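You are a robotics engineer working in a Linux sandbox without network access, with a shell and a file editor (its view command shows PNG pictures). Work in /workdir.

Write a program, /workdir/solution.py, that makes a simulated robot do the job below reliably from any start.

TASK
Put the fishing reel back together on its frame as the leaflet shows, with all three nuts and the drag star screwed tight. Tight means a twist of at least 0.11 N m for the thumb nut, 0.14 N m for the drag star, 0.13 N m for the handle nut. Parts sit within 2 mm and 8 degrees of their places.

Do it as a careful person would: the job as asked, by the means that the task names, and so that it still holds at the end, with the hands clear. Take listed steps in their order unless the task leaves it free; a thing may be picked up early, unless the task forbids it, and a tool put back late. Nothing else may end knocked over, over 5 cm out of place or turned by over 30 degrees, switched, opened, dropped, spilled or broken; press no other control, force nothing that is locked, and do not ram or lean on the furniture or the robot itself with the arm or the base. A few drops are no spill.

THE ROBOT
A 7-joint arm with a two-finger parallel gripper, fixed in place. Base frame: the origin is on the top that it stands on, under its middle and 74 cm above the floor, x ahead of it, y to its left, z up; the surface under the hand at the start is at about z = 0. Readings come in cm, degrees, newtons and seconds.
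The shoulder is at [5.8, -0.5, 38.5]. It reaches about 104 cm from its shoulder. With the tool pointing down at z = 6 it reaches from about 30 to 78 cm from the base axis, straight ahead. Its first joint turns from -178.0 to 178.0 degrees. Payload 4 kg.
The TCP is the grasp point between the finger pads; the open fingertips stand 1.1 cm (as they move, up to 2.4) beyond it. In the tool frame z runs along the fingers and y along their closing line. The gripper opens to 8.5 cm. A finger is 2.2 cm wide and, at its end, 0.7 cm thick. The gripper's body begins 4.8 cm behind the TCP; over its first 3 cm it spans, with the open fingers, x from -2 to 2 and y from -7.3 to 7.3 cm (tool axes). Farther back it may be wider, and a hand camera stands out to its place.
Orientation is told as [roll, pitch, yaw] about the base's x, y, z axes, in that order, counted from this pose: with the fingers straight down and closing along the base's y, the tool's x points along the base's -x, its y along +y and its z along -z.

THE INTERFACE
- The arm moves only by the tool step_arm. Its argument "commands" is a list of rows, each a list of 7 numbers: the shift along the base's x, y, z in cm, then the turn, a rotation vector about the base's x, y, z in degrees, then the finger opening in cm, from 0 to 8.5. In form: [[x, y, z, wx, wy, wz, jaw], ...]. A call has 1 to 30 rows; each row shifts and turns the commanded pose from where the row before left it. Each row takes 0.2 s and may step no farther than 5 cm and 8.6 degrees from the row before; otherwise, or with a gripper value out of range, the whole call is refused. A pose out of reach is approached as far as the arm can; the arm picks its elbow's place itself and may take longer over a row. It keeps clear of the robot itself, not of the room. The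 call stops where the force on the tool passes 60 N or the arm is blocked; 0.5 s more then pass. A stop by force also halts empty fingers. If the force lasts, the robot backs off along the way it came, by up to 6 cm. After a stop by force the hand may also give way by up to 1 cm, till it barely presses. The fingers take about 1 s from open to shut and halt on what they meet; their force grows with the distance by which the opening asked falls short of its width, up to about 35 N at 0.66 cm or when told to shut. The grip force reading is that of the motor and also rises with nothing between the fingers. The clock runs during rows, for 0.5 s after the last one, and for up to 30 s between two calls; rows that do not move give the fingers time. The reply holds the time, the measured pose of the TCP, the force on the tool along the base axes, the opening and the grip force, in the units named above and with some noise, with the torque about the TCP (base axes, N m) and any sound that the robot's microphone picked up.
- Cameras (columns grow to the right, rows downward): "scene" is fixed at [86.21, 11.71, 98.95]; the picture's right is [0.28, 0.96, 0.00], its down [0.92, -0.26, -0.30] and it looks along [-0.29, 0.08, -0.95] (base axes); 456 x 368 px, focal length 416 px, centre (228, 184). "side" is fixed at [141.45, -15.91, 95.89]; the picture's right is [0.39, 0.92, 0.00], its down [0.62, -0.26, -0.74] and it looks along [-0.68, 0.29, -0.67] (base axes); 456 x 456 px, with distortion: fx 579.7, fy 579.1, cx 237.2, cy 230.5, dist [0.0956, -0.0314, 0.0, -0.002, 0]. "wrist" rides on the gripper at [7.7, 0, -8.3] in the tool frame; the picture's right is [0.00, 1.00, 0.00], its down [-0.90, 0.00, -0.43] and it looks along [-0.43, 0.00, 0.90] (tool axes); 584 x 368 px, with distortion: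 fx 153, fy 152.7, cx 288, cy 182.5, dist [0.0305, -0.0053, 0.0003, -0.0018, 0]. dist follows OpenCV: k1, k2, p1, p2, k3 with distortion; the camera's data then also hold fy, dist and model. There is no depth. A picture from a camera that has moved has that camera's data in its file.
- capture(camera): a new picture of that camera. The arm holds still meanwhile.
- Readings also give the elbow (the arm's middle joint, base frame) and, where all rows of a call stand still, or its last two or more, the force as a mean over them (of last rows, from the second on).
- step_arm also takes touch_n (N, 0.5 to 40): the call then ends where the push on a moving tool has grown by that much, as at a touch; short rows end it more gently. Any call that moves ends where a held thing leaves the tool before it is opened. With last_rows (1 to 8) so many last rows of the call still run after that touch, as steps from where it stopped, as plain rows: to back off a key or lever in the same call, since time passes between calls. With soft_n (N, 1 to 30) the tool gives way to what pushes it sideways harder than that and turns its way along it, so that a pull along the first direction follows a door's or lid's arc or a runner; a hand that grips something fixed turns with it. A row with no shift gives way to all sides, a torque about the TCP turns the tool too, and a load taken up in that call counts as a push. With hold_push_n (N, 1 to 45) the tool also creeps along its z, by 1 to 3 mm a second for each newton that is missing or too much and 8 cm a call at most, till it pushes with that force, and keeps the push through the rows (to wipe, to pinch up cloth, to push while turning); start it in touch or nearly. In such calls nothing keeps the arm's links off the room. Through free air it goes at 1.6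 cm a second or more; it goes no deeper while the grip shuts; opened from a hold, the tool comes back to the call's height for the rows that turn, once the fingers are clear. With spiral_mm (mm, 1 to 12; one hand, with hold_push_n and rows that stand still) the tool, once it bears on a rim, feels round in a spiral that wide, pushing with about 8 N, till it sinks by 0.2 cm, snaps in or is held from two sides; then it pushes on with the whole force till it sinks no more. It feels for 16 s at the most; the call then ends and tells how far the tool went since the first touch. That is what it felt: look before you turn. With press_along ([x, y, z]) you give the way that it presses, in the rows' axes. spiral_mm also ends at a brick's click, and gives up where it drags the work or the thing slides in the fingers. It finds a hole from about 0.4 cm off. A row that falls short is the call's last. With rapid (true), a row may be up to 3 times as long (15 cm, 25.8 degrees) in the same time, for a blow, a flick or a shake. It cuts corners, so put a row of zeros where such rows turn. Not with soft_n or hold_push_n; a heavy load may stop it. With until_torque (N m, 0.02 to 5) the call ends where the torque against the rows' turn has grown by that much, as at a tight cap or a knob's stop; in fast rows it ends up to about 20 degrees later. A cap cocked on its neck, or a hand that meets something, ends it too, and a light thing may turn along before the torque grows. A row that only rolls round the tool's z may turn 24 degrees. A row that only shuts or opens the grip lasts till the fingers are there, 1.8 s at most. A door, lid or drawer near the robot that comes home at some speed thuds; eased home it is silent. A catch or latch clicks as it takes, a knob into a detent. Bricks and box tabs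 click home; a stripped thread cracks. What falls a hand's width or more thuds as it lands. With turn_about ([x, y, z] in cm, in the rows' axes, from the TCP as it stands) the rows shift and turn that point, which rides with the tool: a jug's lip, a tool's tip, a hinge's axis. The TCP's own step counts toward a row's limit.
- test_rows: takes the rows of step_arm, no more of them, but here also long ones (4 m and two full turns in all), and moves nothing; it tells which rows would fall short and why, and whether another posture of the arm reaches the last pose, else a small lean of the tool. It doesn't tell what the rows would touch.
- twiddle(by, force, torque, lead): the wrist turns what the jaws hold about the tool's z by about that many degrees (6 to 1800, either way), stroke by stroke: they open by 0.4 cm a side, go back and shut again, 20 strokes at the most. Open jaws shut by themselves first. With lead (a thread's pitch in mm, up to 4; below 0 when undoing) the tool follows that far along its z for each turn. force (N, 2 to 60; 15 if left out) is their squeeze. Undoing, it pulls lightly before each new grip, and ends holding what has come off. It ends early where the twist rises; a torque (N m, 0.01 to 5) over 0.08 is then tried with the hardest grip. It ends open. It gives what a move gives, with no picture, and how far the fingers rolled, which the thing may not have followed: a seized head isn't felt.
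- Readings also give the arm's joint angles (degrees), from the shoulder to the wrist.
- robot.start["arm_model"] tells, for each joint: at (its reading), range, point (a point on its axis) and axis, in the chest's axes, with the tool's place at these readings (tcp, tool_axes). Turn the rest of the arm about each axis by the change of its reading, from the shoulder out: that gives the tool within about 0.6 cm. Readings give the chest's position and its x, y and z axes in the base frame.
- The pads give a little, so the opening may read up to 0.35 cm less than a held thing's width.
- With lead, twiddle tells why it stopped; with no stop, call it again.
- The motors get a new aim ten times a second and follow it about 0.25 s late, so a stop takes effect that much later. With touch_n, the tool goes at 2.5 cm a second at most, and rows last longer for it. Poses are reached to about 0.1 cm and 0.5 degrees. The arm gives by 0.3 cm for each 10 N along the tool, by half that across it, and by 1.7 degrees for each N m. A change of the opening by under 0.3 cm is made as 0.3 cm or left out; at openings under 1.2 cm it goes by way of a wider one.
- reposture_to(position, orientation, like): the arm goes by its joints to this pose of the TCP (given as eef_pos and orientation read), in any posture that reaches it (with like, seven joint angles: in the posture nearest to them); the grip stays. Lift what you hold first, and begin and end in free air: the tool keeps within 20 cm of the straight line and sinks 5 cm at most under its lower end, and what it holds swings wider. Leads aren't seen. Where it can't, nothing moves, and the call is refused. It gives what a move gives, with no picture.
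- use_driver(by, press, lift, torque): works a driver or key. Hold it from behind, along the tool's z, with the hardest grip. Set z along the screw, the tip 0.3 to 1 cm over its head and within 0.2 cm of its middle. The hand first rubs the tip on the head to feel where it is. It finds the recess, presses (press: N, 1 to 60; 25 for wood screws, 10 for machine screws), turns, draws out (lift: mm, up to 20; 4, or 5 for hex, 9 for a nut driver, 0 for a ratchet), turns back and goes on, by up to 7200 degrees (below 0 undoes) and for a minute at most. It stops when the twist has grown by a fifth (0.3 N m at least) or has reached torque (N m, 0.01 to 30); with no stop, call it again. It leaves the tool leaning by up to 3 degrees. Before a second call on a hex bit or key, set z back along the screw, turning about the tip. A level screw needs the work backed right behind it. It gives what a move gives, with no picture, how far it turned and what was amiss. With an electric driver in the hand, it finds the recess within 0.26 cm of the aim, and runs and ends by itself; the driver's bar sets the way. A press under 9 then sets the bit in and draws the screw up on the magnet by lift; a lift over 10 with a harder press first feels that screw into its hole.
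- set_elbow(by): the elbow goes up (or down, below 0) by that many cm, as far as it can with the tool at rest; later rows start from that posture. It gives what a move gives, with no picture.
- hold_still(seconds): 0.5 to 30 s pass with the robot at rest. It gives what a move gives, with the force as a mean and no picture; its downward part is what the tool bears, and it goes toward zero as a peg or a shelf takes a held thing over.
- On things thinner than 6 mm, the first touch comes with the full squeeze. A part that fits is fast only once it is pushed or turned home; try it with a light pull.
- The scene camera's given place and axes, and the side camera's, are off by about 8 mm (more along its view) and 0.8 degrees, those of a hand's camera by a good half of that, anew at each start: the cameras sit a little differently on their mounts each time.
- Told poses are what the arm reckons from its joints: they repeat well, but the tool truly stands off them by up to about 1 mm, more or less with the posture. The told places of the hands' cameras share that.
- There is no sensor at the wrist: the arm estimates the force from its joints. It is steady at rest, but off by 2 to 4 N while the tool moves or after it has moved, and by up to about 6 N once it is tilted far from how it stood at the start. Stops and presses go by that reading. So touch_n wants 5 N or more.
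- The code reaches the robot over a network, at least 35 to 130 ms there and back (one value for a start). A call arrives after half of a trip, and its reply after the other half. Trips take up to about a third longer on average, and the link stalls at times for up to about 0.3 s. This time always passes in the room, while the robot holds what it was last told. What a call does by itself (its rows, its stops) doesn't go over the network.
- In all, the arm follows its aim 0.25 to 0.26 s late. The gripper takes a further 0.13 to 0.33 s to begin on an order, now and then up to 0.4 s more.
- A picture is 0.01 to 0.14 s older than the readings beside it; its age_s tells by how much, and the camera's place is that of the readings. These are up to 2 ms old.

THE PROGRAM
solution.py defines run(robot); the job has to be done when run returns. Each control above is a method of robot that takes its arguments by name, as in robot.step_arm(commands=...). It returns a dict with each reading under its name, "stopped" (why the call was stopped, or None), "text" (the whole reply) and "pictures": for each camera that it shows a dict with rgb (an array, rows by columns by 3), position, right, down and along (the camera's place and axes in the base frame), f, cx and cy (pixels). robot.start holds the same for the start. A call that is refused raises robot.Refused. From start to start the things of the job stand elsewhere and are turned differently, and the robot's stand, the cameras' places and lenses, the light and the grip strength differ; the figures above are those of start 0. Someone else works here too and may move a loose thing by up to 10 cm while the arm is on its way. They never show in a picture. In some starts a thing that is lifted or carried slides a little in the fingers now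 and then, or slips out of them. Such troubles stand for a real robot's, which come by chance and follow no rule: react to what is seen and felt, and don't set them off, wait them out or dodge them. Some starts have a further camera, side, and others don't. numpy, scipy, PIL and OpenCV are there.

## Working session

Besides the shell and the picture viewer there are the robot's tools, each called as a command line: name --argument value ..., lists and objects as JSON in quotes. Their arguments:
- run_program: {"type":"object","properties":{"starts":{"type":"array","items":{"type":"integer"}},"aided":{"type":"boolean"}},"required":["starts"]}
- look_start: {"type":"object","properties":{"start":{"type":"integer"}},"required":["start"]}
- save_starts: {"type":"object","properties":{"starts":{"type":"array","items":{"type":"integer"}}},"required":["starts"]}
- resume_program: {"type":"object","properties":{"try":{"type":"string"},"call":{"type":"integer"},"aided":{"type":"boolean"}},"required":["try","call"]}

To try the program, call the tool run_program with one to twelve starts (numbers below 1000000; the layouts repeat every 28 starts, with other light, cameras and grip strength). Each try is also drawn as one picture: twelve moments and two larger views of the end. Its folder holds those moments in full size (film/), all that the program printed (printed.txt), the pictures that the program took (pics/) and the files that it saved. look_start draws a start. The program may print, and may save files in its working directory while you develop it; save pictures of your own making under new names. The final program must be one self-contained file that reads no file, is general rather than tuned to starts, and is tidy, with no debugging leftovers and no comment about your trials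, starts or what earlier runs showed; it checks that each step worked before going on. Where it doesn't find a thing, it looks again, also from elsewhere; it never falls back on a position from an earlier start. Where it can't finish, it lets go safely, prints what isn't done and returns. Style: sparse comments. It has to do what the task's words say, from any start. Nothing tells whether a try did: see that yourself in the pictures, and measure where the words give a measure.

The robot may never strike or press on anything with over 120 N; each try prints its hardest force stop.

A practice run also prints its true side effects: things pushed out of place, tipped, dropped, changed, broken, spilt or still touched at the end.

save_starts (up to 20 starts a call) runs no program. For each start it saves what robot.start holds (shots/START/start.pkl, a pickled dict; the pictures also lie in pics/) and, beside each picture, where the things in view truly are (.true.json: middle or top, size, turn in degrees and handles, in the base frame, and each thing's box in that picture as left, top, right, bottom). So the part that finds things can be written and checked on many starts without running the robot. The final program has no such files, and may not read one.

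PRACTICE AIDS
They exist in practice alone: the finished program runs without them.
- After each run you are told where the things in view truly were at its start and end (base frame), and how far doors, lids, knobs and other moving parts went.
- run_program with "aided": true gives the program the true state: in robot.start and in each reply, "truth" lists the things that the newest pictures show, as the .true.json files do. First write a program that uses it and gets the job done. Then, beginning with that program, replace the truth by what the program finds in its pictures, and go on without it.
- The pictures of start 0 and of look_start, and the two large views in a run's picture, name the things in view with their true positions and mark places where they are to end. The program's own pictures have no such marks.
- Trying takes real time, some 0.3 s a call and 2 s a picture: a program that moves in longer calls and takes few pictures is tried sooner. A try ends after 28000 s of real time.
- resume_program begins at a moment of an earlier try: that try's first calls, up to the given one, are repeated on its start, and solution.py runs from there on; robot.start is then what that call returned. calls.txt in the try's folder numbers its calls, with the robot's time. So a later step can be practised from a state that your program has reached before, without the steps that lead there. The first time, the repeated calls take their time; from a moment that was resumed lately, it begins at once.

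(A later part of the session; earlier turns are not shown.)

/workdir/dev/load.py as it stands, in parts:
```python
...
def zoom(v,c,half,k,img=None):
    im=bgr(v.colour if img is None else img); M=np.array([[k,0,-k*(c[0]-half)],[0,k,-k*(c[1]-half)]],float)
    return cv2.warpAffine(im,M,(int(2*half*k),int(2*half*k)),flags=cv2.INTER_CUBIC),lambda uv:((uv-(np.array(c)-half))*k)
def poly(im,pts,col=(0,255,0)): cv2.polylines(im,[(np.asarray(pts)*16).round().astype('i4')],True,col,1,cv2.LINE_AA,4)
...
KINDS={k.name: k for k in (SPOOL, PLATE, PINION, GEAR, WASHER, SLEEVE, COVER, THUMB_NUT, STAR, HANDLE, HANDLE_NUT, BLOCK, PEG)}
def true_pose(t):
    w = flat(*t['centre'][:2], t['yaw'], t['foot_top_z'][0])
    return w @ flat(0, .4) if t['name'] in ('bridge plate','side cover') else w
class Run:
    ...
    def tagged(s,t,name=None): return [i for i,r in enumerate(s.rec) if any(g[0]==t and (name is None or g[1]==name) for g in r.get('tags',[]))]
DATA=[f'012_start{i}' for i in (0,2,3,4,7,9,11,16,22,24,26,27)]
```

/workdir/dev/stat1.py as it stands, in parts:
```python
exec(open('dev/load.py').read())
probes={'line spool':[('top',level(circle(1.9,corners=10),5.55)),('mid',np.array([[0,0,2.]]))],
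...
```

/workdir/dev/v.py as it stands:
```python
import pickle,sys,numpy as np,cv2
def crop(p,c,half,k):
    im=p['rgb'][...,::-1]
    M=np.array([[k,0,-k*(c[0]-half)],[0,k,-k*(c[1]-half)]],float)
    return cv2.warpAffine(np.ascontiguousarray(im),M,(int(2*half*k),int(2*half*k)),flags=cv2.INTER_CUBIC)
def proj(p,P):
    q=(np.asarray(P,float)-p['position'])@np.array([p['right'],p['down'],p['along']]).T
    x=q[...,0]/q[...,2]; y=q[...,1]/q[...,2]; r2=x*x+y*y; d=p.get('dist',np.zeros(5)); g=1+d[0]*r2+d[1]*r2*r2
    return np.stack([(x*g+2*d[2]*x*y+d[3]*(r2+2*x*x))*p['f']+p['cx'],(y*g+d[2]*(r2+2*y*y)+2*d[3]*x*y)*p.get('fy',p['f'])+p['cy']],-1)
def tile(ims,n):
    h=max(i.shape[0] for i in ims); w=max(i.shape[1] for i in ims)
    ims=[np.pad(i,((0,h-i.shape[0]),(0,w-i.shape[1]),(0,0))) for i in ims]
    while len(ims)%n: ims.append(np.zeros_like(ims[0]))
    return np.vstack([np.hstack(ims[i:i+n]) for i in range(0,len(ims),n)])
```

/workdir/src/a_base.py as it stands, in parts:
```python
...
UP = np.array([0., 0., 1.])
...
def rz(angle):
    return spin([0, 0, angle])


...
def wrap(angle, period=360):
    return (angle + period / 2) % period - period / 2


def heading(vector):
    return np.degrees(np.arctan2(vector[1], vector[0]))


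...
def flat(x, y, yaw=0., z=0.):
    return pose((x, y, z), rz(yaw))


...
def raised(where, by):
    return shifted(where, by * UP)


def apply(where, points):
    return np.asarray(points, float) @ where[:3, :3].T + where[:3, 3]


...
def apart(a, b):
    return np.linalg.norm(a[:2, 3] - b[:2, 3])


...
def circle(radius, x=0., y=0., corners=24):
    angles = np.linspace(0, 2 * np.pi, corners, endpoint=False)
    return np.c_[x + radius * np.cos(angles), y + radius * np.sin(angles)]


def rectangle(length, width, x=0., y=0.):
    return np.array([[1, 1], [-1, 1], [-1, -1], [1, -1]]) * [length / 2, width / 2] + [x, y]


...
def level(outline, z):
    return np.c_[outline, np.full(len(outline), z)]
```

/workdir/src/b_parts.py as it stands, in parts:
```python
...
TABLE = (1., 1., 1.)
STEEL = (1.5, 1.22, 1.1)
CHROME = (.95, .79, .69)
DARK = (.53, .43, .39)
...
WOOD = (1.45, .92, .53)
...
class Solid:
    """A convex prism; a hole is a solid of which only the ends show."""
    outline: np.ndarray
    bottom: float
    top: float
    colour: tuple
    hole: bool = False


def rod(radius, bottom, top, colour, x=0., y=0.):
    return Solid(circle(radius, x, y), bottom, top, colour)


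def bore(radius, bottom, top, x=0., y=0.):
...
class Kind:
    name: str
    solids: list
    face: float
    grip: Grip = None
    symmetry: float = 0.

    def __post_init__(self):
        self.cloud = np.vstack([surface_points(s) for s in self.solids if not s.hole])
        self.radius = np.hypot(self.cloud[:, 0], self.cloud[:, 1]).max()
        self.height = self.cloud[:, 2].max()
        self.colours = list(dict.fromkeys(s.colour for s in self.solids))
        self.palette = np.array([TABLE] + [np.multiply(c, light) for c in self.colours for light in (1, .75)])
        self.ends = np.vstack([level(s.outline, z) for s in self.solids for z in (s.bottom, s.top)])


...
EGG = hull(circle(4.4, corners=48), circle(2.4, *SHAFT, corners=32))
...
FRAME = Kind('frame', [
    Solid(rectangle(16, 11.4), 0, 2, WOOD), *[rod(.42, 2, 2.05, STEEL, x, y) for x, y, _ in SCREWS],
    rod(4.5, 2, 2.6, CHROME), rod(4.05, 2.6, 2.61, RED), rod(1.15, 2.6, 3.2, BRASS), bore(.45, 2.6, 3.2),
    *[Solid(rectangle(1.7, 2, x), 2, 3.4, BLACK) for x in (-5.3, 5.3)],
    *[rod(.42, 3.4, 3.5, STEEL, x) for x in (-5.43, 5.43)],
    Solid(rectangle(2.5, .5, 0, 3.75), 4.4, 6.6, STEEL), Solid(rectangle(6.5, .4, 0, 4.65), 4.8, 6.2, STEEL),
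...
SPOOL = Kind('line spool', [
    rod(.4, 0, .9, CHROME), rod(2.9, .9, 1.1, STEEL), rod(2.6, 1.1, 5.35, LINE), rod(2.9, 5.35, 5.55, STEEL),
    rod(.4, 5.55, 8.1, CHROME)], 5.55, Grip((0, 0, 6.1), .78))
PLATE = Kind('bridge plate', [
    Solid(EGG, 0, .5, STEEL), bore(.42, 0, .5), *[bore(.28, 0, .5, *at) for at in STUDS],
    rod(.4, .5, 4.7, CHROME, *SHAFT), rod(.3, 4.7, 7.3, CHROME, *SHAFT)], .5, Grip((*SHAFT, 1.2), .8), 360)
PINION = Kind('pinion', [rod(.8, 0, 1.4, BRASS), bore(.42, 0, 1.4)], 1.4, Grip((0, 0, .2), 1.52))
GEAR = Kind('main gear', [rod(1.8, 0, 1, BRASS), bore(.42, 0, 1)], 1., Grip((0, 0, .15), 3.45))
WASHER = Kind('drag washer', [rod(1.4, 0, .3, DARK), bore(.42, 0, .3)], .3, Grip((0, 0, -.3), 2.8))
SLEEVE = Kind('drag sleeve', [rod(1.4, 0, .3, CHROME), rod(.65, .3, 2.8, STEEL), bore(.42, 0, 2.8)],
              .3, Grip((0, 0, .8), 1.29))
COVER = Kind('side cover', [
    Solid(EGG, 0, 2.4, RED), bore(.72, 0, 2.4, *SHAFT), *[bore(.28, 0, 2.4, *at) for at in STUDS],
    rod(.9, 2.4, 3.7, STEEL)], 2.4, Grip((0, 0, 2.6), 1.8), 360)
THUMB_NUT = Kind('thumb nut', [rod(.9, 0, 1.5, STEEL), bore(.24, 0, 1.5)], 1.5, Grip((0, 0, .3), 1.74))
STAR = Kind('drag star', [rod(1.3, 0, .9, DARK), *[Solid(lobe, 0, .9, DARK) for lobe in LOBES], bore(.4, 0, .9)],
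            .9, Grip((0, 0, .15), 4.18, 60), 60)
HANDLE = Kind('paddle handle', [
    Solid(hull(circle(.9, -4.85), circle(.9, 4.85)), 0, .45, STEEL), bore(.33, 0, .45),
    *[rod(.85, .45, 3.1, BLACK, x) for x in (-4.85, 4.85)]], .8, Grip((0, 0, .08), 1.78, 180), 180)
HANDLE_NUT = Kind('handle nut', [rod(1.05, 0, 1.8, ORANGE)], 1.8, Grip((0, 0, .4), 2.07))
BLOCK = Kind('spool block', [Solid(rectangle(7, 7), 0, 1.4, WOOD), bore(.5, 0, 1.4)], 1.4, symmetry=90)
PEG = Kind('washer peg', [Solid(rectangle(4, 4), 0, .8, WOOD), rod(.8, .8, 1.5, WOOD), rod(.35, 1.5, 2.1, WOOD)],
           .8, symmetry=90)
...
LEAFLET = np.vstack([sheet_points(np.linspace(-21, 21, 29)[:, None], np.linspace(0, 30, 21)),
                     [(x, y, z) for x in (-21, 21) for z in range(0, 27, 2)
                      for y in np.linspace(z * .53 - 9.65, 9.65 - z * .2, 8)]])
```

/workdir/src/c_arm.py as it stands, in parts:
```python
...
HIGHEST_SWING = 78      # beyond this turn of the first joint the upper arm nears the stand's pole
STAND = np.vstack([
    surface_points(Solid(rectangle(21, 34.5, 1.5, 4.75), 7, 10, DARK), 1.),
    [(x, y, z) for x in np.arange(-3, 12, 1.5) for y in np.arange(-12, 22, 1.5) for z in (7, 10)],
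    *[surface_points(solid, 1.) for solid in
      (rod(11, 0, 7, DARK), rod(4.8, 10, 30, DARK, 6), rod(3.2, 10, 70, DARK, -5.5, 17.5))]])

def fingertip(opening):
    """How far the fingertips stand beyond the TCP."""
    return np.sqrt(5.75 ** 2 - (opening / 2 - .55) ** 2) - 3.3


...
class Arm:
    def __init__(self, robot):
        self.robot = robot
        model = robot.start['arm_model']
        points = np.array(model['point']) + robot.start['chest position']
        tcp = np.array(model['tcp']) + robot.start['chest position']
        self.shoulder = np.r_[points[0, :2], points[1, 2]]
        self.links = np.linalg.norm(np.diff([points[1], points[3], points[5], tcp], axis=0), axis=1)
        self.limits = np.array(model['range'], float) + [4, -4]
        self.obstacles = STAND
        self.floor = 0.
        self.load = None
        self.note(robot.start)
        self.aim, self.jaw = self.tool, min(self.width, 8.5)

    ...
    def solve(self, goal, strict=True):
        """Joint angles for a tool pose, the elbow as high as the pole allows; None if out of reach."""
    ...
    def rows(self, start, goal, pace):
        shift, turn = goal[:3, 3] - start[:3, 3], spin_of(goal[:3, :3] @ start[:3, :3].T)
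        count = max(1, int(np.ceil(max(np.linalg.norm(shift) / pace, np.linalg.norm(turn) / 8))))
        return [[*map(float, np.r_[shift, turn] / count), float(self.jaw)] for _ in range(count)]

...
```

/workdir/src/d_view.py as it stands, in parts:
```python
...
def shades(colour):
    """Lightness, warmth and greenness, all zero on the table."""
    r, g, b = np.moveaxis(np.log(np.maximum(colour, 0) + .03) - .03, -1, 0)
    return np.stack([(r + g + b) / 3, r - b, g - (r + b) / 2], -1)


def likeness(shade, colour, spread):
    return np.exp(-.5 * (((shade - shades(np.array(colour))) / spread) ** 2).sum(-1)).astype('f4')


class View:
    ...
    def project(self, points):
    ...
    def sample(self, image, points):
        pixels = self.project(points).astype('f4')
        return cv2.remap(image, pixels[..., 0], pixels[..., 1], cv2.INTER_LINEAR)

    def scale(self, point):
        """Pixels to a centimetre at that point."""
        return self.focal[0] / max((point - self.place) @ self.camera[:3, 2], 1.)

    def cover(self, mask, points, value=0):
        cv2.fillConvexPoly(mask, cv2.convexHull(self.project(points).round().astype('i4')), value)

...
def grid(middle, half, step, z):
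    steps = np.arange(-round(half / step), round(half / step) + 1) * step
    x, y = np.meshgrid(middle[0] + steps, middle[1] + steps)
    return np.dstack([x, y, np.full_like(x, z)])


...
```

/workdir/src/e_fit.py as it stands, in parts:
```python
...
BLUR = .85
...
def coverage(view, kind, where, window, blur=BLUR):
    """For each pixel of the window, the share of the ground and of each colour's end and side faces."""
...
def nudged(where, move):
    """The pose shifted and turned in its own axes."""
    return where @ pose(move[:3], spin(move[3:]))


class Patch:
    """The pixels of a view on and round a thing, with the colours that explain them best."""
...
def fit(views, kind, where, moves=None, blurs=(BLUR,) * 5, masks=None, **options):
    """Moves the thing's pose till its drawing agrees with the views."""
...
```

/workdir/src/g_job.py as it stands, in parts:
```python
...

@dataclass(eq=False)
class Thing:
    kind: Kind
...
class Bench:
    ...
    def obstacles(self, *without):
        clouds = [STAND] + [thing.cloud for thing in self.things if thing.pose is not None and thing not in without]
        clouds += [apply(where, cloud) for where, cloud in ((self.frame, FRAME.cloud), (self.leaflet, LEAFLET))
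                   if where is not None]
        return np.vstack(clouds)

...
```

```bash
cd /workdir; cat > src/f_search.py <<'E'

# ---------------------------------------------------------------- finding things

SPREAD = np.array([.45, .2, .11])


@dataclass(eq=False)
class Thing:
    kind: Kind
    pose: np.ndarray = None
    fitted: bool = False

    @property
    def cloud(self):
        return apply(self.pose, self.kind.cloud)

    @property
    def pieces(self):
        return [apply(self.pose, solid.ends) for solid in self.kind.solids if not solid.hole]


def masked(view, pieces):
    """One where neither the hand nor any of these convex pieces is seen."""
    mask = np.ones_like(view.clear)
    for piece in pieces:
        view.cover(mask, piece)
    return view.clear * cv2.erode(mask, np.ones((3, 3), 'u1'))


def worth(view, places):
    """How well the view shows these places: near and from above is best."""
    sight = view.place - places
    distance = np.linalg.norm(sight, axis=-1)
    return (sight[..., 2] / distance) ** 2 * (30 / distance) ** 2


def rating(views, masks, kind, where):
    """From zero to one, how well the thing in its usual colours, with table round it, explains the views."""
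    inside, around = np.array([0, 1e-3]), np.array([1e-3, 1e-3])
    for view, mask in zip(views, masks):
        patch = Patch(view, kind, where, mask, ring=max(2.5, .5 * view.scale(where[:3, 3])))
        gaps = (shades(patch.pixels) - shades(patch.shares @ kind.palette)) / SPREAD * (1, 1.5, 1)
        agreement = np.stack([np.exp(-.5 * (gaps ** 2).sum(1)), np.ones(len(gaps))])
        inside = inside + agreement @ (patch.weights * (1 - patch.shares[:, 0]))
        around = around + agreement @ (patch.weights * patch.shares[:, 0])
    return inside[0] / inside[1] * around[0] / around[1]


def top_view(solids, yaw, half, step):
    mask = np.zeros((2 * round(half / step) + 1,) * 2, 'u1')
    for solid in solids:
        outline = solid.outline @ rz(yaw)[:2, :2].T / step + len(mask) // 2
        cv2.fillConvexPoly(mask, (outline * 16).round().astype('i4'), 1, shift=4)
    return mask


class Search:
    """Looks for things on a square of the table, in the parts of the views that nothing known explains."""
    STEP = .3

    def __init__(self, views, middle, half, pieces):
        self.views, self.masks = views, [masked(view, pieces) for view in views]
        self.places = grid(middle, half, self.STEP, 0.)
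        self.shades = [shades(view.colour).astype('f4') for view in views]
        self.worths = [worth(view, self.places).astype('f4') for view in views]
        table = [view.sample(cv2.blur(likeness(shade, TABLE, (.6, .12, .07)), (2, 2)) * view.clear, self.places)
                 for view, shade in zip(views, self.shades)]
        self.bare = np.max(table, 0)

    def explain(self, pieces):
        self.masks = [mask * masked(view, pieces) for view, mask in zip(self.views, self.masks)]

    def peaks(self, kind, z, count):
        """Poses where the thing's face has its colour, with bare table round it."""
        face = min(kind.solids, key=lambda solid: solid.hole + abs(solid.top - kind.face))
        sums = np.zeros((*self.bare.shape, 2), 'f4')
        for view, shade, mask, weight in zip(self.views, self.shades, self.masks, self.worths):
            image = np.dstack([likeness(shade, face.colour, SPREAD) * mask, mask])
            sums += view.sample(image, self.places + (z + kind.face) * UP) * weight[..., None]
        coloured = sums[..., 0] / (sums[..., 1] + .05) * (1 - self.bare)
        bare = np.maximum(self.bare, .7 * (sums[..., 1] < .05))
        scores, yaws = [], range(0, kind.symmetry or 1, 15)
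        for yaw in yaws:
            outline = top_view(kind.solids, yaw, kind.radius + 1.5, self.STEP)
            gap = cv2.distanceTransform(1 - outline, cv2.DIST_L2, 3) * self.STEP
            inner = top_view([s for s in kind.solids if s.colour == face.colour], yaw, kind.radius + 1.5, self.STEP)
            inner, ring = [cv2.filter2D(image, -1, (zone / zone.sum()).astype('f4'))
                           for image, zone in ((coloured, inner), (bare, (gap > .2) & (gap < 1)))]
            scores.append(inner * ring)
        best, found = np.max(scores, 0), []
        while len(found) < count and best.max() > max(.03, .5 * found[0][0] if found else 0):
            cell = np.unravel_index(best.argmax(), best.shape)
            yaw = yaws[np.argmax([score[cell] for score in scores])]
            found.append((best[cell], flat(*self.places[cell][:2], yaw, z)))
            cv2.circle(best, tuple(map(int, cell[::-1])), int((kind.radius + .5) / self.STEP), 0, -1)
        return [where for _, where in found]

    def best_views(self, kind, where, count=3):
        cloud = apply(where, kind.cloud)[None]
        values = [worth(view, where[:3, 3]) * view.sample(mask, cloud).mean() ** 2
                  for view, mask in zip(self.views, self.masks)]
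        order = [index for index in np.argsort(values)[::-1][:count] if values[index] > .02]
        return [self.views[index] for index in order], [self.masks[index] for index in order]

    def judge(self, kind, where, moves=None):
        views, masks = self.best_views(kind, where)
        turns = range(0, 360, 45) if kind.symmetry == 360 else [0]
        guesses = [nudged(where, (0, -.4, 0, 0, 0, turn)) @ flat(0, .4) for turn in turns] if len(turns) > 1 else [where]
        results = [fit(views[:1], kind, guess, moves, (2, 1.5, 1.2, 1), masks) for guess in guesses]
        where = max(results, key=lambda result: rating(views[:1], masks, kind, result))
        where = fit(views, kind, where, moves, (1.2, 1, BLUR, BLUR), masks)
        return rating(views, masks, kind, where), where

    def find(self, kind, heights):
        found = [self.judge(kind, where) for z in heights for where in self.peaks(kind, z, 3)]
        return sorted(found, key=lambda pair: -pair[0])
E
python - <<'E'
import re
s=open('/workdir/src/b_parts.py').read()
s=s.replace("""    hole: bool = False

""","""    hole: bool = False

    @property
    def ends(self):
        return np.vstack([level(self.outline, self.bottom), level(self.outline, self.top)])

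""",1)
s=s.replace("self.ends = np.vstack([level(s.outline, z) for s in self.solids for z in (s.bottom, s.top)])","self.ends = np.vstack([s.ends for s in self.solids])")
s=s.replace("symmetry: float = 0.","symmetry: int = 0")
s=s.replace("STEEL = (1.5, 1.22, 1.1)","PALE = (1.6, 1.3, 1.19)\nSTEEL = (1.33, 1.07, .94)")
s=s.replace("Solid(EGG, 0, .5, STEEL)","Solid(EGG, 0, .5, PALE)")
open('/workdir/src/b_parts.py','w').write(s)
s=open('/workdir/src/c_arm.py').read()
a=s.index("STAND = np.vstack(["); b=s.index("def fingertip")
s=s[:a]+'''STAND = Kind('stand', [Solid(rectangle(21, 34.5, 1.5, 4.75), 7, 10, DARK), rod(11, 0, 7, DARK),
                       rod(4.8, 10, 30, DARK, 6), rod(3.2, 10, 70, DARK, -5.5, 17.5)], 10.)
STAND.cloud = np.vstack([STAND.cloud, *itertools.product(np.arange(-3, 12, 1.5), np.arange(-12, 22, 1.5), (7, 10))])


'''+s[b:]
s=s.replace("self.obstacles = STAND","self.obstacles = STAND.cloud")
open('/workdir/src/c_arm.py','w').write(s)
s=open('/workdir/src/g_job.py').read()
a=s.index("@dataclass(eq=False)\nclass Thing"); b=s.index("@dataclass\nclass Grasp")
s=s[:a]+s[b:]
s=s.replace("clouds = [STAND] +","clouds = [STAND.cloud] +")
open('/workdir/src/g_job.py','w').write(s)
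E
cat > dev/t_search.py <<'E'
exec(open('dev/load.py').read())
ORDER=[COVER,SPOOL,PLATE,BLOCK,HANDLE,STAR,GEAR,WASHER,PEG,HANDLE_NUT,PINION,SLEEVE,THUMB_NUT,THUMB_NUT]
for d in (sys.argv[1:] or DATA):
    r=Run(d); t0=time.time()
    views=[r.view(i) for i in [1,2,8]+r.tagged('survey')]
    T=[]
    for v in views:
        for t in v.truth:
            if not any(u['name']==t['name'] and np.linalg.norm(np.subtract(u['centre'],t['centre']))<1 for u in T): T.append(t)
    pieces=Thing(FRAME,r.x['frame']).pieces+Thing(STAND,np.eye(4)).pieces+[apply(r.x['leaflet'],LEAFLET)]
    s=Search(views,r.x['frame'][:2,3],54,pieces)
    out=[]
    for k in ORDER:
        f=s.find(k,{WASHER:(1.5,),SPOOL:(0.,)}.get(k,(0.,)))
        tr=[true_pose(t) for t in T if t['name']==k.name]
        if not f: out.append(f'{k.name} NONE'); continue
        w=f[0][1]; s.explain(Thing(k,w).pieces)
        tp=min(tr,key=lambda p:apart(p,w)) if tr else np.eye(4)
        e=apart(tp,w); ey=wrap(heading(w[:3,0])-heading(tp[:3,0]),k.symmetry) if k.symmetry else 0
        other=[x for x,p in f if all(apart(p,q)>1 for q in tr)]
        out.append(f"{k.name.split()[-1]} {f[0][0]:.2f}/{max(other,default=0):.2f}"+(f' ERR {e:.2f} {ey:.0f}' if e>.3 or abs(ey)>5 else ''))
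    print(d[4:],f'{time.time()-t0:.0f}s',' | '.join(out),flush=True)
E
python dev/t_search.py
```

```text
start0 9s cover 0.32/0.00 | spool 0.48/0.21 | plate 0.77/0.00 | block 0.40/0.00 | handle 0.52/0.13 | star 0.55/0.00 | gear 0.35/0.00 | washer 0.27/0.27 ERR 23.42 0 | peg 0.18/0.01 | nut 0.23/0.00 | pinion 0.17/0.00 | sleeve 0.65/0.44 ERR 0.31 0 | nut 0.47/0.00 | nut 0.47/0.30
start2 9s cover 0.16/0.00 | spool 0.40/0.30 | plate 0.84/0.00 | block 0.42/0.00 | handle 0.63/0.18 | star 0.66/0.00 | gear 0.32/0.00 | washer 0.29/0.29 ERR 57.83 0 | peg 0.13/0.01 | nut 0.26/0.00 | pinion 0.14/0.00 | sleeve 0.73/0.40 | nut 0.51/0.14 | nut 0.38/0.32
start3 9s cover 0.42/0.00 | spool 0.49/0.25 | plate 0.67/0.00 | block 0.43/0.00 | handle 0.61/0.14 | star 0.60/0.09 | gear 0.42/0.00 | washer 0.30/0.30 ERR 42.32 0 | peg 0.18/0.00 | nut 0.24/0.00 | pinion 0.18/0.00 | sleeve 0.64/0.00 | nut 0.61/0.00 | nut 0.43/0.00
start4 8s cover 0.39/0.00 | spool 0.57/0.00 | plate 0.70/0.00 | block 0.47/0.00 | handle 0.57/0.13 | star 0.53/0.10 | gear 0.34/0.00 | washer 0.36/0.36 ERR 11.43 0 | peg 0.13/0.00 | nut 0.22/0.00 | pinion 0.22/0.00 | sleeve 0.66/0.28 | nut 0.52/0.00 | nut 0.41/0.00
start7 9s cover 0.39/0.00 | spool 0.52/0.27 | plate 0.60/0.00 | block 0.38/0.00 | handle 0.58/0.12 | star 0.55/0.10 | gear 0.32/0.00 | washer 0.29/0.29 ERR 5.88 0 | peg 0.13/0.01 | nut 0.29/0.00 | pinion 0.23/0.00 | sleeve 0.75/0.32 | nut 0.31/0.00 | nut 0.17/0.17 ERR 28.10 0
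start9 9s cover 0.28/0.00 | spool 0.56/0.33 | plate 0.63/0.00 | block 0.39/0.00 | handle 0.66/0.00 | star 0.54/0.12 | gear 0.38/0.00 | washer 0.26/0.26 ERR 44.56 0 | peg 0.13/0.08 | nut 0.10/0.00 | pinion 0.13/0.00 | sleeve 0.80/0.07 | nut 0.63/0.01 | nut 0.41/0.03
start11 9s cover 0.36/0.00 | spool 0.54/0.24 | plate 0.74/0.00 | block 0.43/0.00 | handle 0.57/0.00 | star 0.55/0.00 | gear 0.40/0.00 | washer 0.29/0.29 ERR 39.52 0 | peg 0.18/0.04 | nut 0.22/0.00 | pinion 0.18/0.00 | sleeve 0.65/0.34 | nut 0.41/0.00 | nut 0.39/0.00
start16 10s cover 0.22/0.00 | spool 0.40/0.28 | plate 0.80/0.00 | block 0.35/0.00 | handle 0.56/0.14 | star 0.56/0.00 | gear 0.32/0.00 | washer 0.25/0.25 ERR 38.65 0 | peg 0.15/0.03 | nut 0.22/0.00 | pinion 0.24/0.00 | sleeve 0.59/0.27 | nut 0.49/0.00 | nut 0.28/0.00
start22 9s cover 0.31/0.00 | spool 0.39/0.27 | plate 0.71/0.00 | block 0.45/0.00 | handle 0.43/0.15 | star 0.57/0.12 | gear 0.24/0.00 | washer 0.31/0.31 ERR 32.96 0 | peg 0.18/0.00 | nut 0.22/0.00 | pinion 0.09/0.00 | sleeve 0.56/0.00 | nut 0.56/0.00 | nut 0.30/0.00
start24 8s cover 0.13/0.00 | spool 0.46/0.32 | plate 0.65/0.00 | block 0.41/0.00 | handle 0.61/0.00 | star 0.37/0.08 | gear 0.41/0.00 | washer 0.30/0.30 ERR 45.87 0 | peg 0.20/0.02 | nut 0.25/0.00 ERR 0.31 0 | pinion 0.15/0.00 | sleeve 0.59/0.00 | nut 0.55/0.55 ERR 21.92 0 | nut 0.49/0.16
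start26 8s cover 0.39/0.00 | spool 0.44/0.21 | plate 0.74/0.00 | block 0.45/0.00 | handle 0.18/0.18 ERR 53.47 -22 | star 0.62/0.00 | gear 0.23/0.00 | washer 0.24/0.24 ERR 60.65 0 | peg 0.12/0.03 ERR 0.34 -1 | nut 0.26/0.00 | pinion 0.13/0.00 | sleeve 0.15/0.15 ERR 53.33 0 | nut 0.65/0.23 | nut 0.59/0.32
start27 8s cover 0.29/0.00 | spool 0.48/0.15 | plate 0.78/0.00 | block 0.42/0.00 | handle 0.68/0.00 | star 0.62/0.41 | gear 0.37/0.00 | washer 0.33/0.33 ERR 28.70 0 | peg 0.18/0.03 | nut 0.33/0.00 | pinion 0.22/0.00 | sleeve 0.48/0.00 | nut 0.60/0.00 | nut 0.34/0.00 ERR 0.69 0
```

```bash
cd /workdir; rm -f pics/m.png; cat > dev/t_res.py <<'E'
exec(open('dev/load.py').read())
def panel(v,k,w,size=200,nominal=False):
    p=Patch(v,k,w,ring=4)
    low,sz=p.window; sh=coverage(v,k,w,p.window)
    img=v.colour.copy(); img[low[1]:low[1]+sz[1],low[0]:low[0]+sz[0]]=sh@(k.palette if nominal else p.palette)
    c=low+sz/2; half=max(sz)/2; kk=size/2/half
    a,_=zoom(v,c,half,kk); b,_=zoom(v,c,half,kk,img)
    return np.vstack([a[:size-1,:size-1],b[:size-1,:size-1]])
if __name__=='__main__':
    ims=[]
    for d in sys.argv[2:]:
        r=Run(d)
        for i in r.tagged(sys.argv[1]):
            v=r.view(i); g=v.tags[0]; k=KINDS[g[1]]; w=fit([v],k,g[2]); ims.append(panel(v,k,w))
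            print(k.name,round(rating([v],[v.clear],k,w),2),(w-g[2])[:2,3])
    cv2.imwrite('pics/m.png',tile(ims,6))
E
python dev/t_res.py look 012_start4
```

```text
line spool 0.68 [ 0.169 -0.062]
bridge plate 0.69 [ 0.096 -0.068]
pinion 0.23 [ 0.051 -0.007]
main gear 0.38 [ 0.131 -0.012]
drag washer 0.01 [0.084 0.008]
drag sleeve 0.58 [ 0.068 -0.014]
side cover 0.37 [-0.016 -0.002]
paddle handle 0.46 [ 0.099 -0.046]
thumb nut 0.47 [0.129 0.003]
thumb nut 0.47 [ 0.1   -0.026]
drag star 0.48 [ 0.039 -0.051]
handle nut 0.19 [0.127 0.044]
```

View /workdir/pics/m.png

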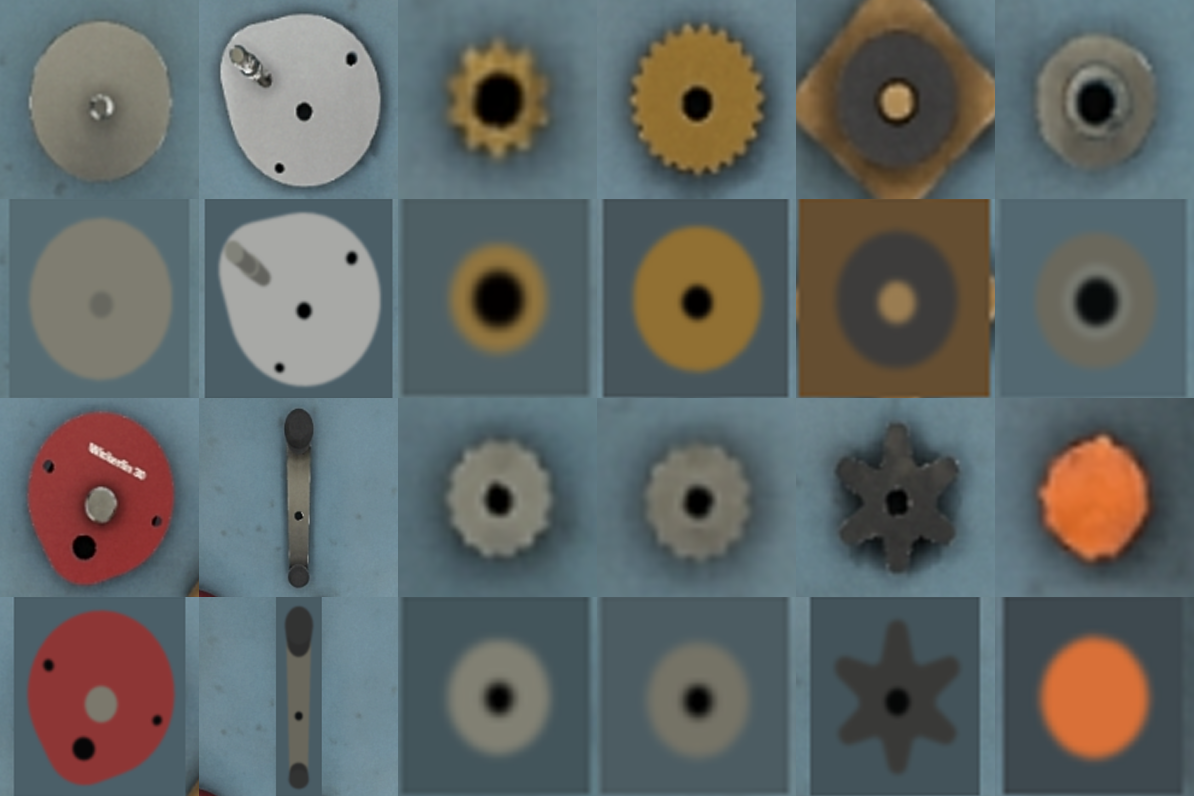

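```bash
cd /workdir; python - <<'E'
s=open('/workdir/src/f_search.py').read()
a=s.index("def rating("); b=s.index("def top_view")
s=s[:a]+'''def agreement(patch, ground):
    """For each pixel, how well the usual colours explain it under some shading of each."""
    palette = np.vstack([np.multiply(ground, .8), patch.kind.palette[1:]])
    parts = patch.shares[..., None] * palette
    expected = parts.sum(1)
    offsets = palette - expected[:, None]
    spread = .3 ** 2 * np.einsum('pli,plj->pij', parts, parts)
    spread += .25 ** 2 * np.einsum('pl,pli,plj->pij', patch.shares, offsets, offsets)
    spread += (.02 + .045 * expected.max(1))[:, None, None] ** 2 * np.eye(3)
    gaps = patch.pixels - expected
    return np.exp(-.25 * (gaps * np.linalg.solve(spread, gaps[..., None])[..., 0]).sum(1))


def rating(views, masks, kind, where):
    """From zero to one, how well the thing, with table or wood round it, explains the views."""
    inside, around = np.array([0, 1e-3]), np.array([1e-3, 1e-3])
    for view, mask in zip(views, masks):
        patch = Patch(view, kind, where, mask, ring=max(2.5, .5 * view.scale(where[:3, 3])))
        agrees = np.stack([np.maximum(agreement(patch, TABLE), .8 * agreement(patch, WOOD)), np.ones_like(patch.weights)])
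        inside = inside + agrees @ (patch.weights * (1 - patch.shares[:, 0]))
        around = around + agrees @ (patch.weights * patch.shares[:, 0])
    return inside[0] / inside[1] * around[0] / around[1]


'''+s[b:]
a=s.index("    def find(")
s=s[:a]+'''    def find(self, kind):
        guesses = self.peaks(kind, 0, 3)
        if kind is WASHER:
            guesses += [raised(peg, 1.5) for peg in self.peaks(PEG, 0, 3)]
        return sorted((self.judge(kind, where) for where in guesses), key=lambda pair: -pair[0])
'''
open('/workdir/src/f_search.py','w').write(s)
s=open('/workdir/dev/t_search.py').read()
s=s.replace("s.find(k,{WASHER:(1.5,),SPOOL:(0.,)}.get(k,(0.,)))","s.find(k)")
open('/workdir/dev/t_search.py','w').write(s)
E
python dev/t_search.py
```

```text
start0 9s cover 0.59/0.00 | spool 0.66/0.12 | plate 0.68/0.00 | block 0.67/0.00 | handle 0.51/0.13 | star 0.70/0.00 | gear 0.62/0.00 | washer 0.38/0.12 | peg 0.55/0.00 | nut 0.56/0.00 | pinion 0.37/0.00 | sleeve 0.62/0.00 | nut 0.65/0.00 | nut 0.58/0.42
start2 10s cover 0.32/0.00 | spool 0.42/0.21 | plate 0.87/0.00 | block 0.67/0.00 | handle 0.64/0.17 | star 0.72/0.00 | gear 0.66/0.00 | washer 0.39/0.20 | peg 0.53/0.12 | nut 0.62/0.00 | pinion 0.43/0.00 | sleeve 0.66/0.00 | nut 0.59/0.22 | nut 0.57/0.25
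start3 9s cover 0.61/0.00 | spool 0.63/0.20 | plate 0.75/0.00 | block 0.67/0.00 | handle 0.65/0.13 | star 0.70/0.21 | gear 0.64/0.00 | washer 0.44/0.25 | peg 0.55/0.00 | nut 0.57/0.00 | pinion 0.43/0.00 | sleeve 0.72/0.00 | nut 0.75/0.00 | nut 0.55/0.00
start4 9s cover 0.65/0.00 | spool 0.67/0.00 | plate 0.77/0.00 | block 0.69/0.00 | handle 0.60/0.14 | star 0.62/0.27 | gear 0.52/0.00 | washer 0.43/0.28 | peg 0.47/0.00 | nut 0.59/0.00 | pinion 0.44/0.00 | sleeve 0.72/0.00 | nut 0.67/0.00 | nut 0.50/0.00
start7 9s cover 0.60/0.00 | spool 0.63/0.22 | plate 0.74/0.00 | block 0.65/0.00 | handle 0.55/0.11 | star 0.65/0.26 | gear 0.56/0.00 | washer 0.42/0.25 | peg 0.51/0.00 | nut 0.65/0.00 | pinion 0.52/0.00 | sleeve 0.76/0.00 | nut 0.48/0.00 | nut 0.30/0.30 ERR 28.10 0
start9 8s cover 0.55/0.00 | spool 0.58/0.31 | plate 0.77/0.00 | block 0.65/0.00 | handle 0.69/0.00 | star 0.59/0.24 | gear 0.65/0.00 | washer 0.45/0.45 ERR 40.49 0 | peg 0.32/0.13 | nut 0.32/0.00 | pinion 0.41/0.00 | sleeve 0.65/0.00 | nut 0.78/0.13 | nut 0.40/0.13
start11 9s cover 0.61/0.00 | spool 0.63/0.18 | plate 0.81/0.00 | block 0.68/0.00 | handle 0.56/0.00 | star 0.58/0.00 | gear 0.68/0.00 | washer 0.42/0.23 | peg 0.55/0.00 | nut 0.57/0.00 | pinion 0.39/0.00 | sleeve 0.68/0.00 | nut 0.56/0.00 | nut 0.44/0.00
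start16 9s cover 0.52/0.00 | spool 0.60/0.21 | plate 0.81/0.00 | block 0.64/0.00 | handle 0.62/0.14 | star 0.69/0.00 | gear 0.62/0.00 | washer 0.41/0.12 | peg 0.50/0.07 | nut 0.55/0.00 | pinion 0.46/0.00 | sleeve 0.62/0.00 | nut 0.58/0.00 | nut 0.47/0.00
start22 9s cover 0.57/0.00 | spool 0.38/0.21 | plate 0.76/0.00 | block 0.67/0.00 | handle 0.59/0.18 | star 0.64/0.25 | gear 0.47/0.00 | washer 0.46/0.21 | peg 0.54/0.00 | nut 0.49/0.00 | pinion 0.27/0.00 | sleeve 0.69/0.00 | nut 0.70/0.00 | nut 0.33/0.00
start24 9s cover 0.46/0.00 | spool 0.51/0.31 | plate 0.78/0.00 | block 0.66/0.00 | handle 0.67/0.00 | star 0.56/0.20 | gear 0.66/0.00 | washer 0.48/0.15 | peg 0.59/0.12 | nut 0.62/0.00 ERR 0.31 0 | pinion 0.43/0.18 | sleeve 0.73/0.00 | nut 0.63/0.61 | nut 0.61/0.61 ERR 21.92 0
start26 9s cover 0.59/0.00 | spool 0.57/0.13 | plate 0.81/0.00 | block 0.71/0.00 | handle 0.22/0.22 ERR 53.47 -22 | star 0.70/0.00 | gear 0.53/0.00 | washer 0.42/0.42 ERR 60.85 0 | peg 0.29/0.13 ERR 0.34 -1 | nut 0.62/0.00 | pinion 0.39/0.00 | sleeve 0.31/0.31 ERR 53.36 0 | nut 0.76/0.34 | nut 0.74/0.49
start27 10s cover 0.44/0.00 | spool 0.65/0.11 | plate 0.81/0.00 | block 0.68/0.00 | handle 0.67/0.00 | star 0.73/0.38 | gear 0.52/0.00 | washer 0.44/0.36 | peg 0.52/0.11 | nut 0.68/0.00 | pinion 0.51/0.00 | sleeve 0.63/0.00 | nut 0.64/0.00 | nut 0.32/0.09 ERR 0.69 0
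```

```bash
cd /workdir; rm -f pics/m.png; cat > dev/t_search.py <<'E'
exec(open('dev/load.py').read())
ORDER=[COVER,SPOOL,PLATE,BLOCK,HANDLE,STAR,GEAR,WASHER,PEG,HANDLE_NUT,PINION,SLEEVE,THUMB_NUT,THUMB_NUT]
ims=[]
def show(s,k,w,txt):
    vs,ms=s.best_views(k,w); row=[]
    for v,m in zip(vs,ms):
        c=v.project(w[:3,3]); half=max(25,k.radius*v.scale(w[:3,3])*1.5)
        im,f=zoom(v,c,half,65/half,v.colour*(.6+.4*m[...,None])); poly(im,cv2.convexHull(f(v.project(apply(w,k.ends))).astype('f4'))[:,0]); row.append(im[:129,:129])
    while len(row)<3: row.append(np.zeros((129,129,3),'u1'))
    im=np.hstack(row); cv2.putText(im,txt+f' {rating(vs,ms,k,w):.2f}',(2,12),0,.45,(0,255,255)); ims.append(im)
for d in (sys.argv[1:] or DATA):
    r=Run(d); t0=time.time()
    views=[r.view(i) for i in [1,2,8]+r.tagged('survey')]
    T=[]
    for v in views:
        for t in v.truth:
            if not any(u['name']==t['name'] and np.linalg.norm(np.subtract(u['centre'],t['centre']))<1 for u in T): T.append(t)
    pieces=Thing(FRAME,r.x['frame']).pieces+Thing(STAND,np.eye(4)).pieces+[apply(r.x['leaflet'],LEAFLET)]
    s=Search(views,r.x['frame'][:2,3],54,pieces)
    out=[]; got=[]
    for k in ORDER:
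        f=s.find(k)
        tr=[true_pose(t) for t in T if t['name']==k.name]
        tr=[p for p in tr if not any(kk is k and apart(p,q)<1 for kk,q in got)]
        if not f:
            out.append(f'{k.name} NONE')
            if tr: show(s,k,tr[0],d[9:]+' missed '+k.name)
            continue
        w=f[0][1]
        tp=min(tr,key=lambda p:apart(p,w)) if tr else np.eye(4)
        e=apart(tp,w); ey=wrap(heading(w[:3,0])-heading(tp[:3,0]),k.symmetry) if k.symmetry else 0
        if e>.4 or f[0][0]<.35: show(s,k,w,d[9:]+' found '+k.name)
        if e>1 and tr: show(s,k,tp,d[9:]+' true '+k.name)
        s.explain(Thing(k,w).pieces); got.append((k,w))
        other=[x for x,p in f if all(apart(p,q)>1 for q in tr)]
        out.append(f"{k.name.split()[-1]} {f[0][0]:.2f}/{max(other,default=0):.2f}"+(f' ERR {e:.2f} {ey:.0f}' if e>.4 or abs(ey)>5 else ''))
    print(d[4:],f'{time.time()-t0:.0f}s',' | '.join(out),flush=True)
if ims: cv2.imwrite('pics/m.png',tile(ims,3))
E
python dev/t_search.py 012_start{2,7,9,22,24,26,27} >/dev/null
```

```text
(no output)
```

View /workdir/pics/m.png

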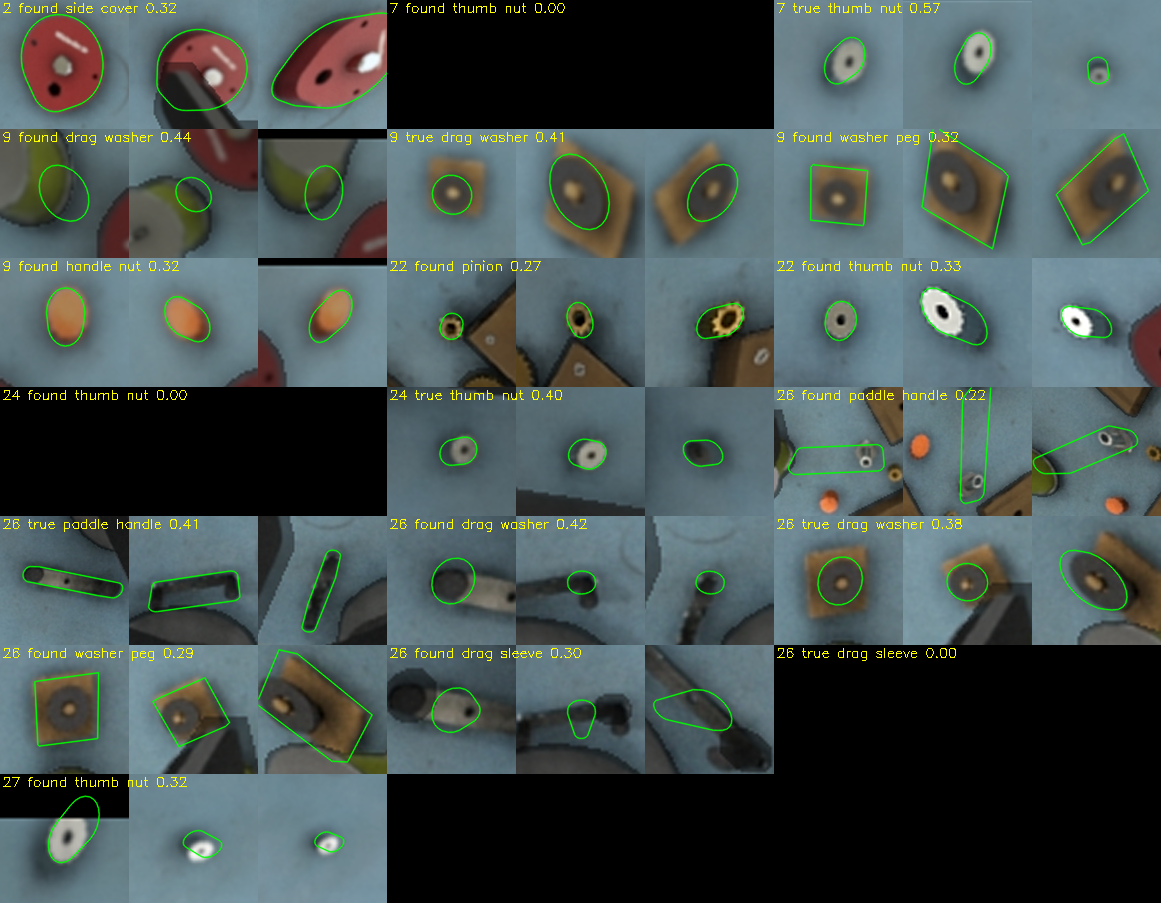

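```bash
cd /workdir; rm -f pics/m.png; cat > dev/t_reproj.py <<'E'
exec(open('dev/load.py').read())
ims=[]; ALL={}
for d in DATA:
    r=Run(d); im=np.full((368,584,3),255,'u1'); rows=[]
    for i in range(2,len(r.rec)):
        v=r.view(i)
        for t in v.truth:
            k=KINDS.get(t['name'])
            if k in (GEAR,PINION,STAR,PLATE,THUMB_NUT) and t['tilt']<2:
                w=true_pose(t)
                if v.scale(w[:3,3])<3.5 or Patch(v,k,w).seen<.95 or np.linalg.norm(v.place-w[:3,3])>50: continue
                f=fit([v],k,w,blurs=(1.5,1,1,.85,.85))
                if rating([v],[v.clear],k,f)<.4: continue
                a,b=v.project(apply(w,(0,0,k.face))),v.project(apply(f,(0,0,k.face)))
                col=(0,0,255) if v.tags and v.tags[0][0]=='survey' else (255,0,0) if not v.tags else (0,150,0)
                cv2.line(im,tuple(a.astype(int).tolist()),tuple((a+(b-a)*20).astype(int).tolist()),col,1,cv2.LINE_AA); cv2.circle(im,tuple(a.astype(int).tolist()),2,col,-1)
                rows.append((i,apply(w,(0,0,k.face)),b,v.scale(w[:3,3])))
    cv2.putText(im,d[4:]+str(r.x['mount'].round(2)),(5,360),0,.5,(0,0,0)); cv2.rectangle(im,(0,0),(583,367),(0,0,0)); ims.append(cv2.resize(im,None,fx=.75,fy=.75,interpolation=cv2.INTER_AREA)); ALL[d]=rows
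pickle.dump(ALL,open('dev/reproj.pkl','wb'))
cv2.imwrite('pics/m.png',tile(ims,3))
E
python dev/t_reproj.py
```

```text
(no output)
```

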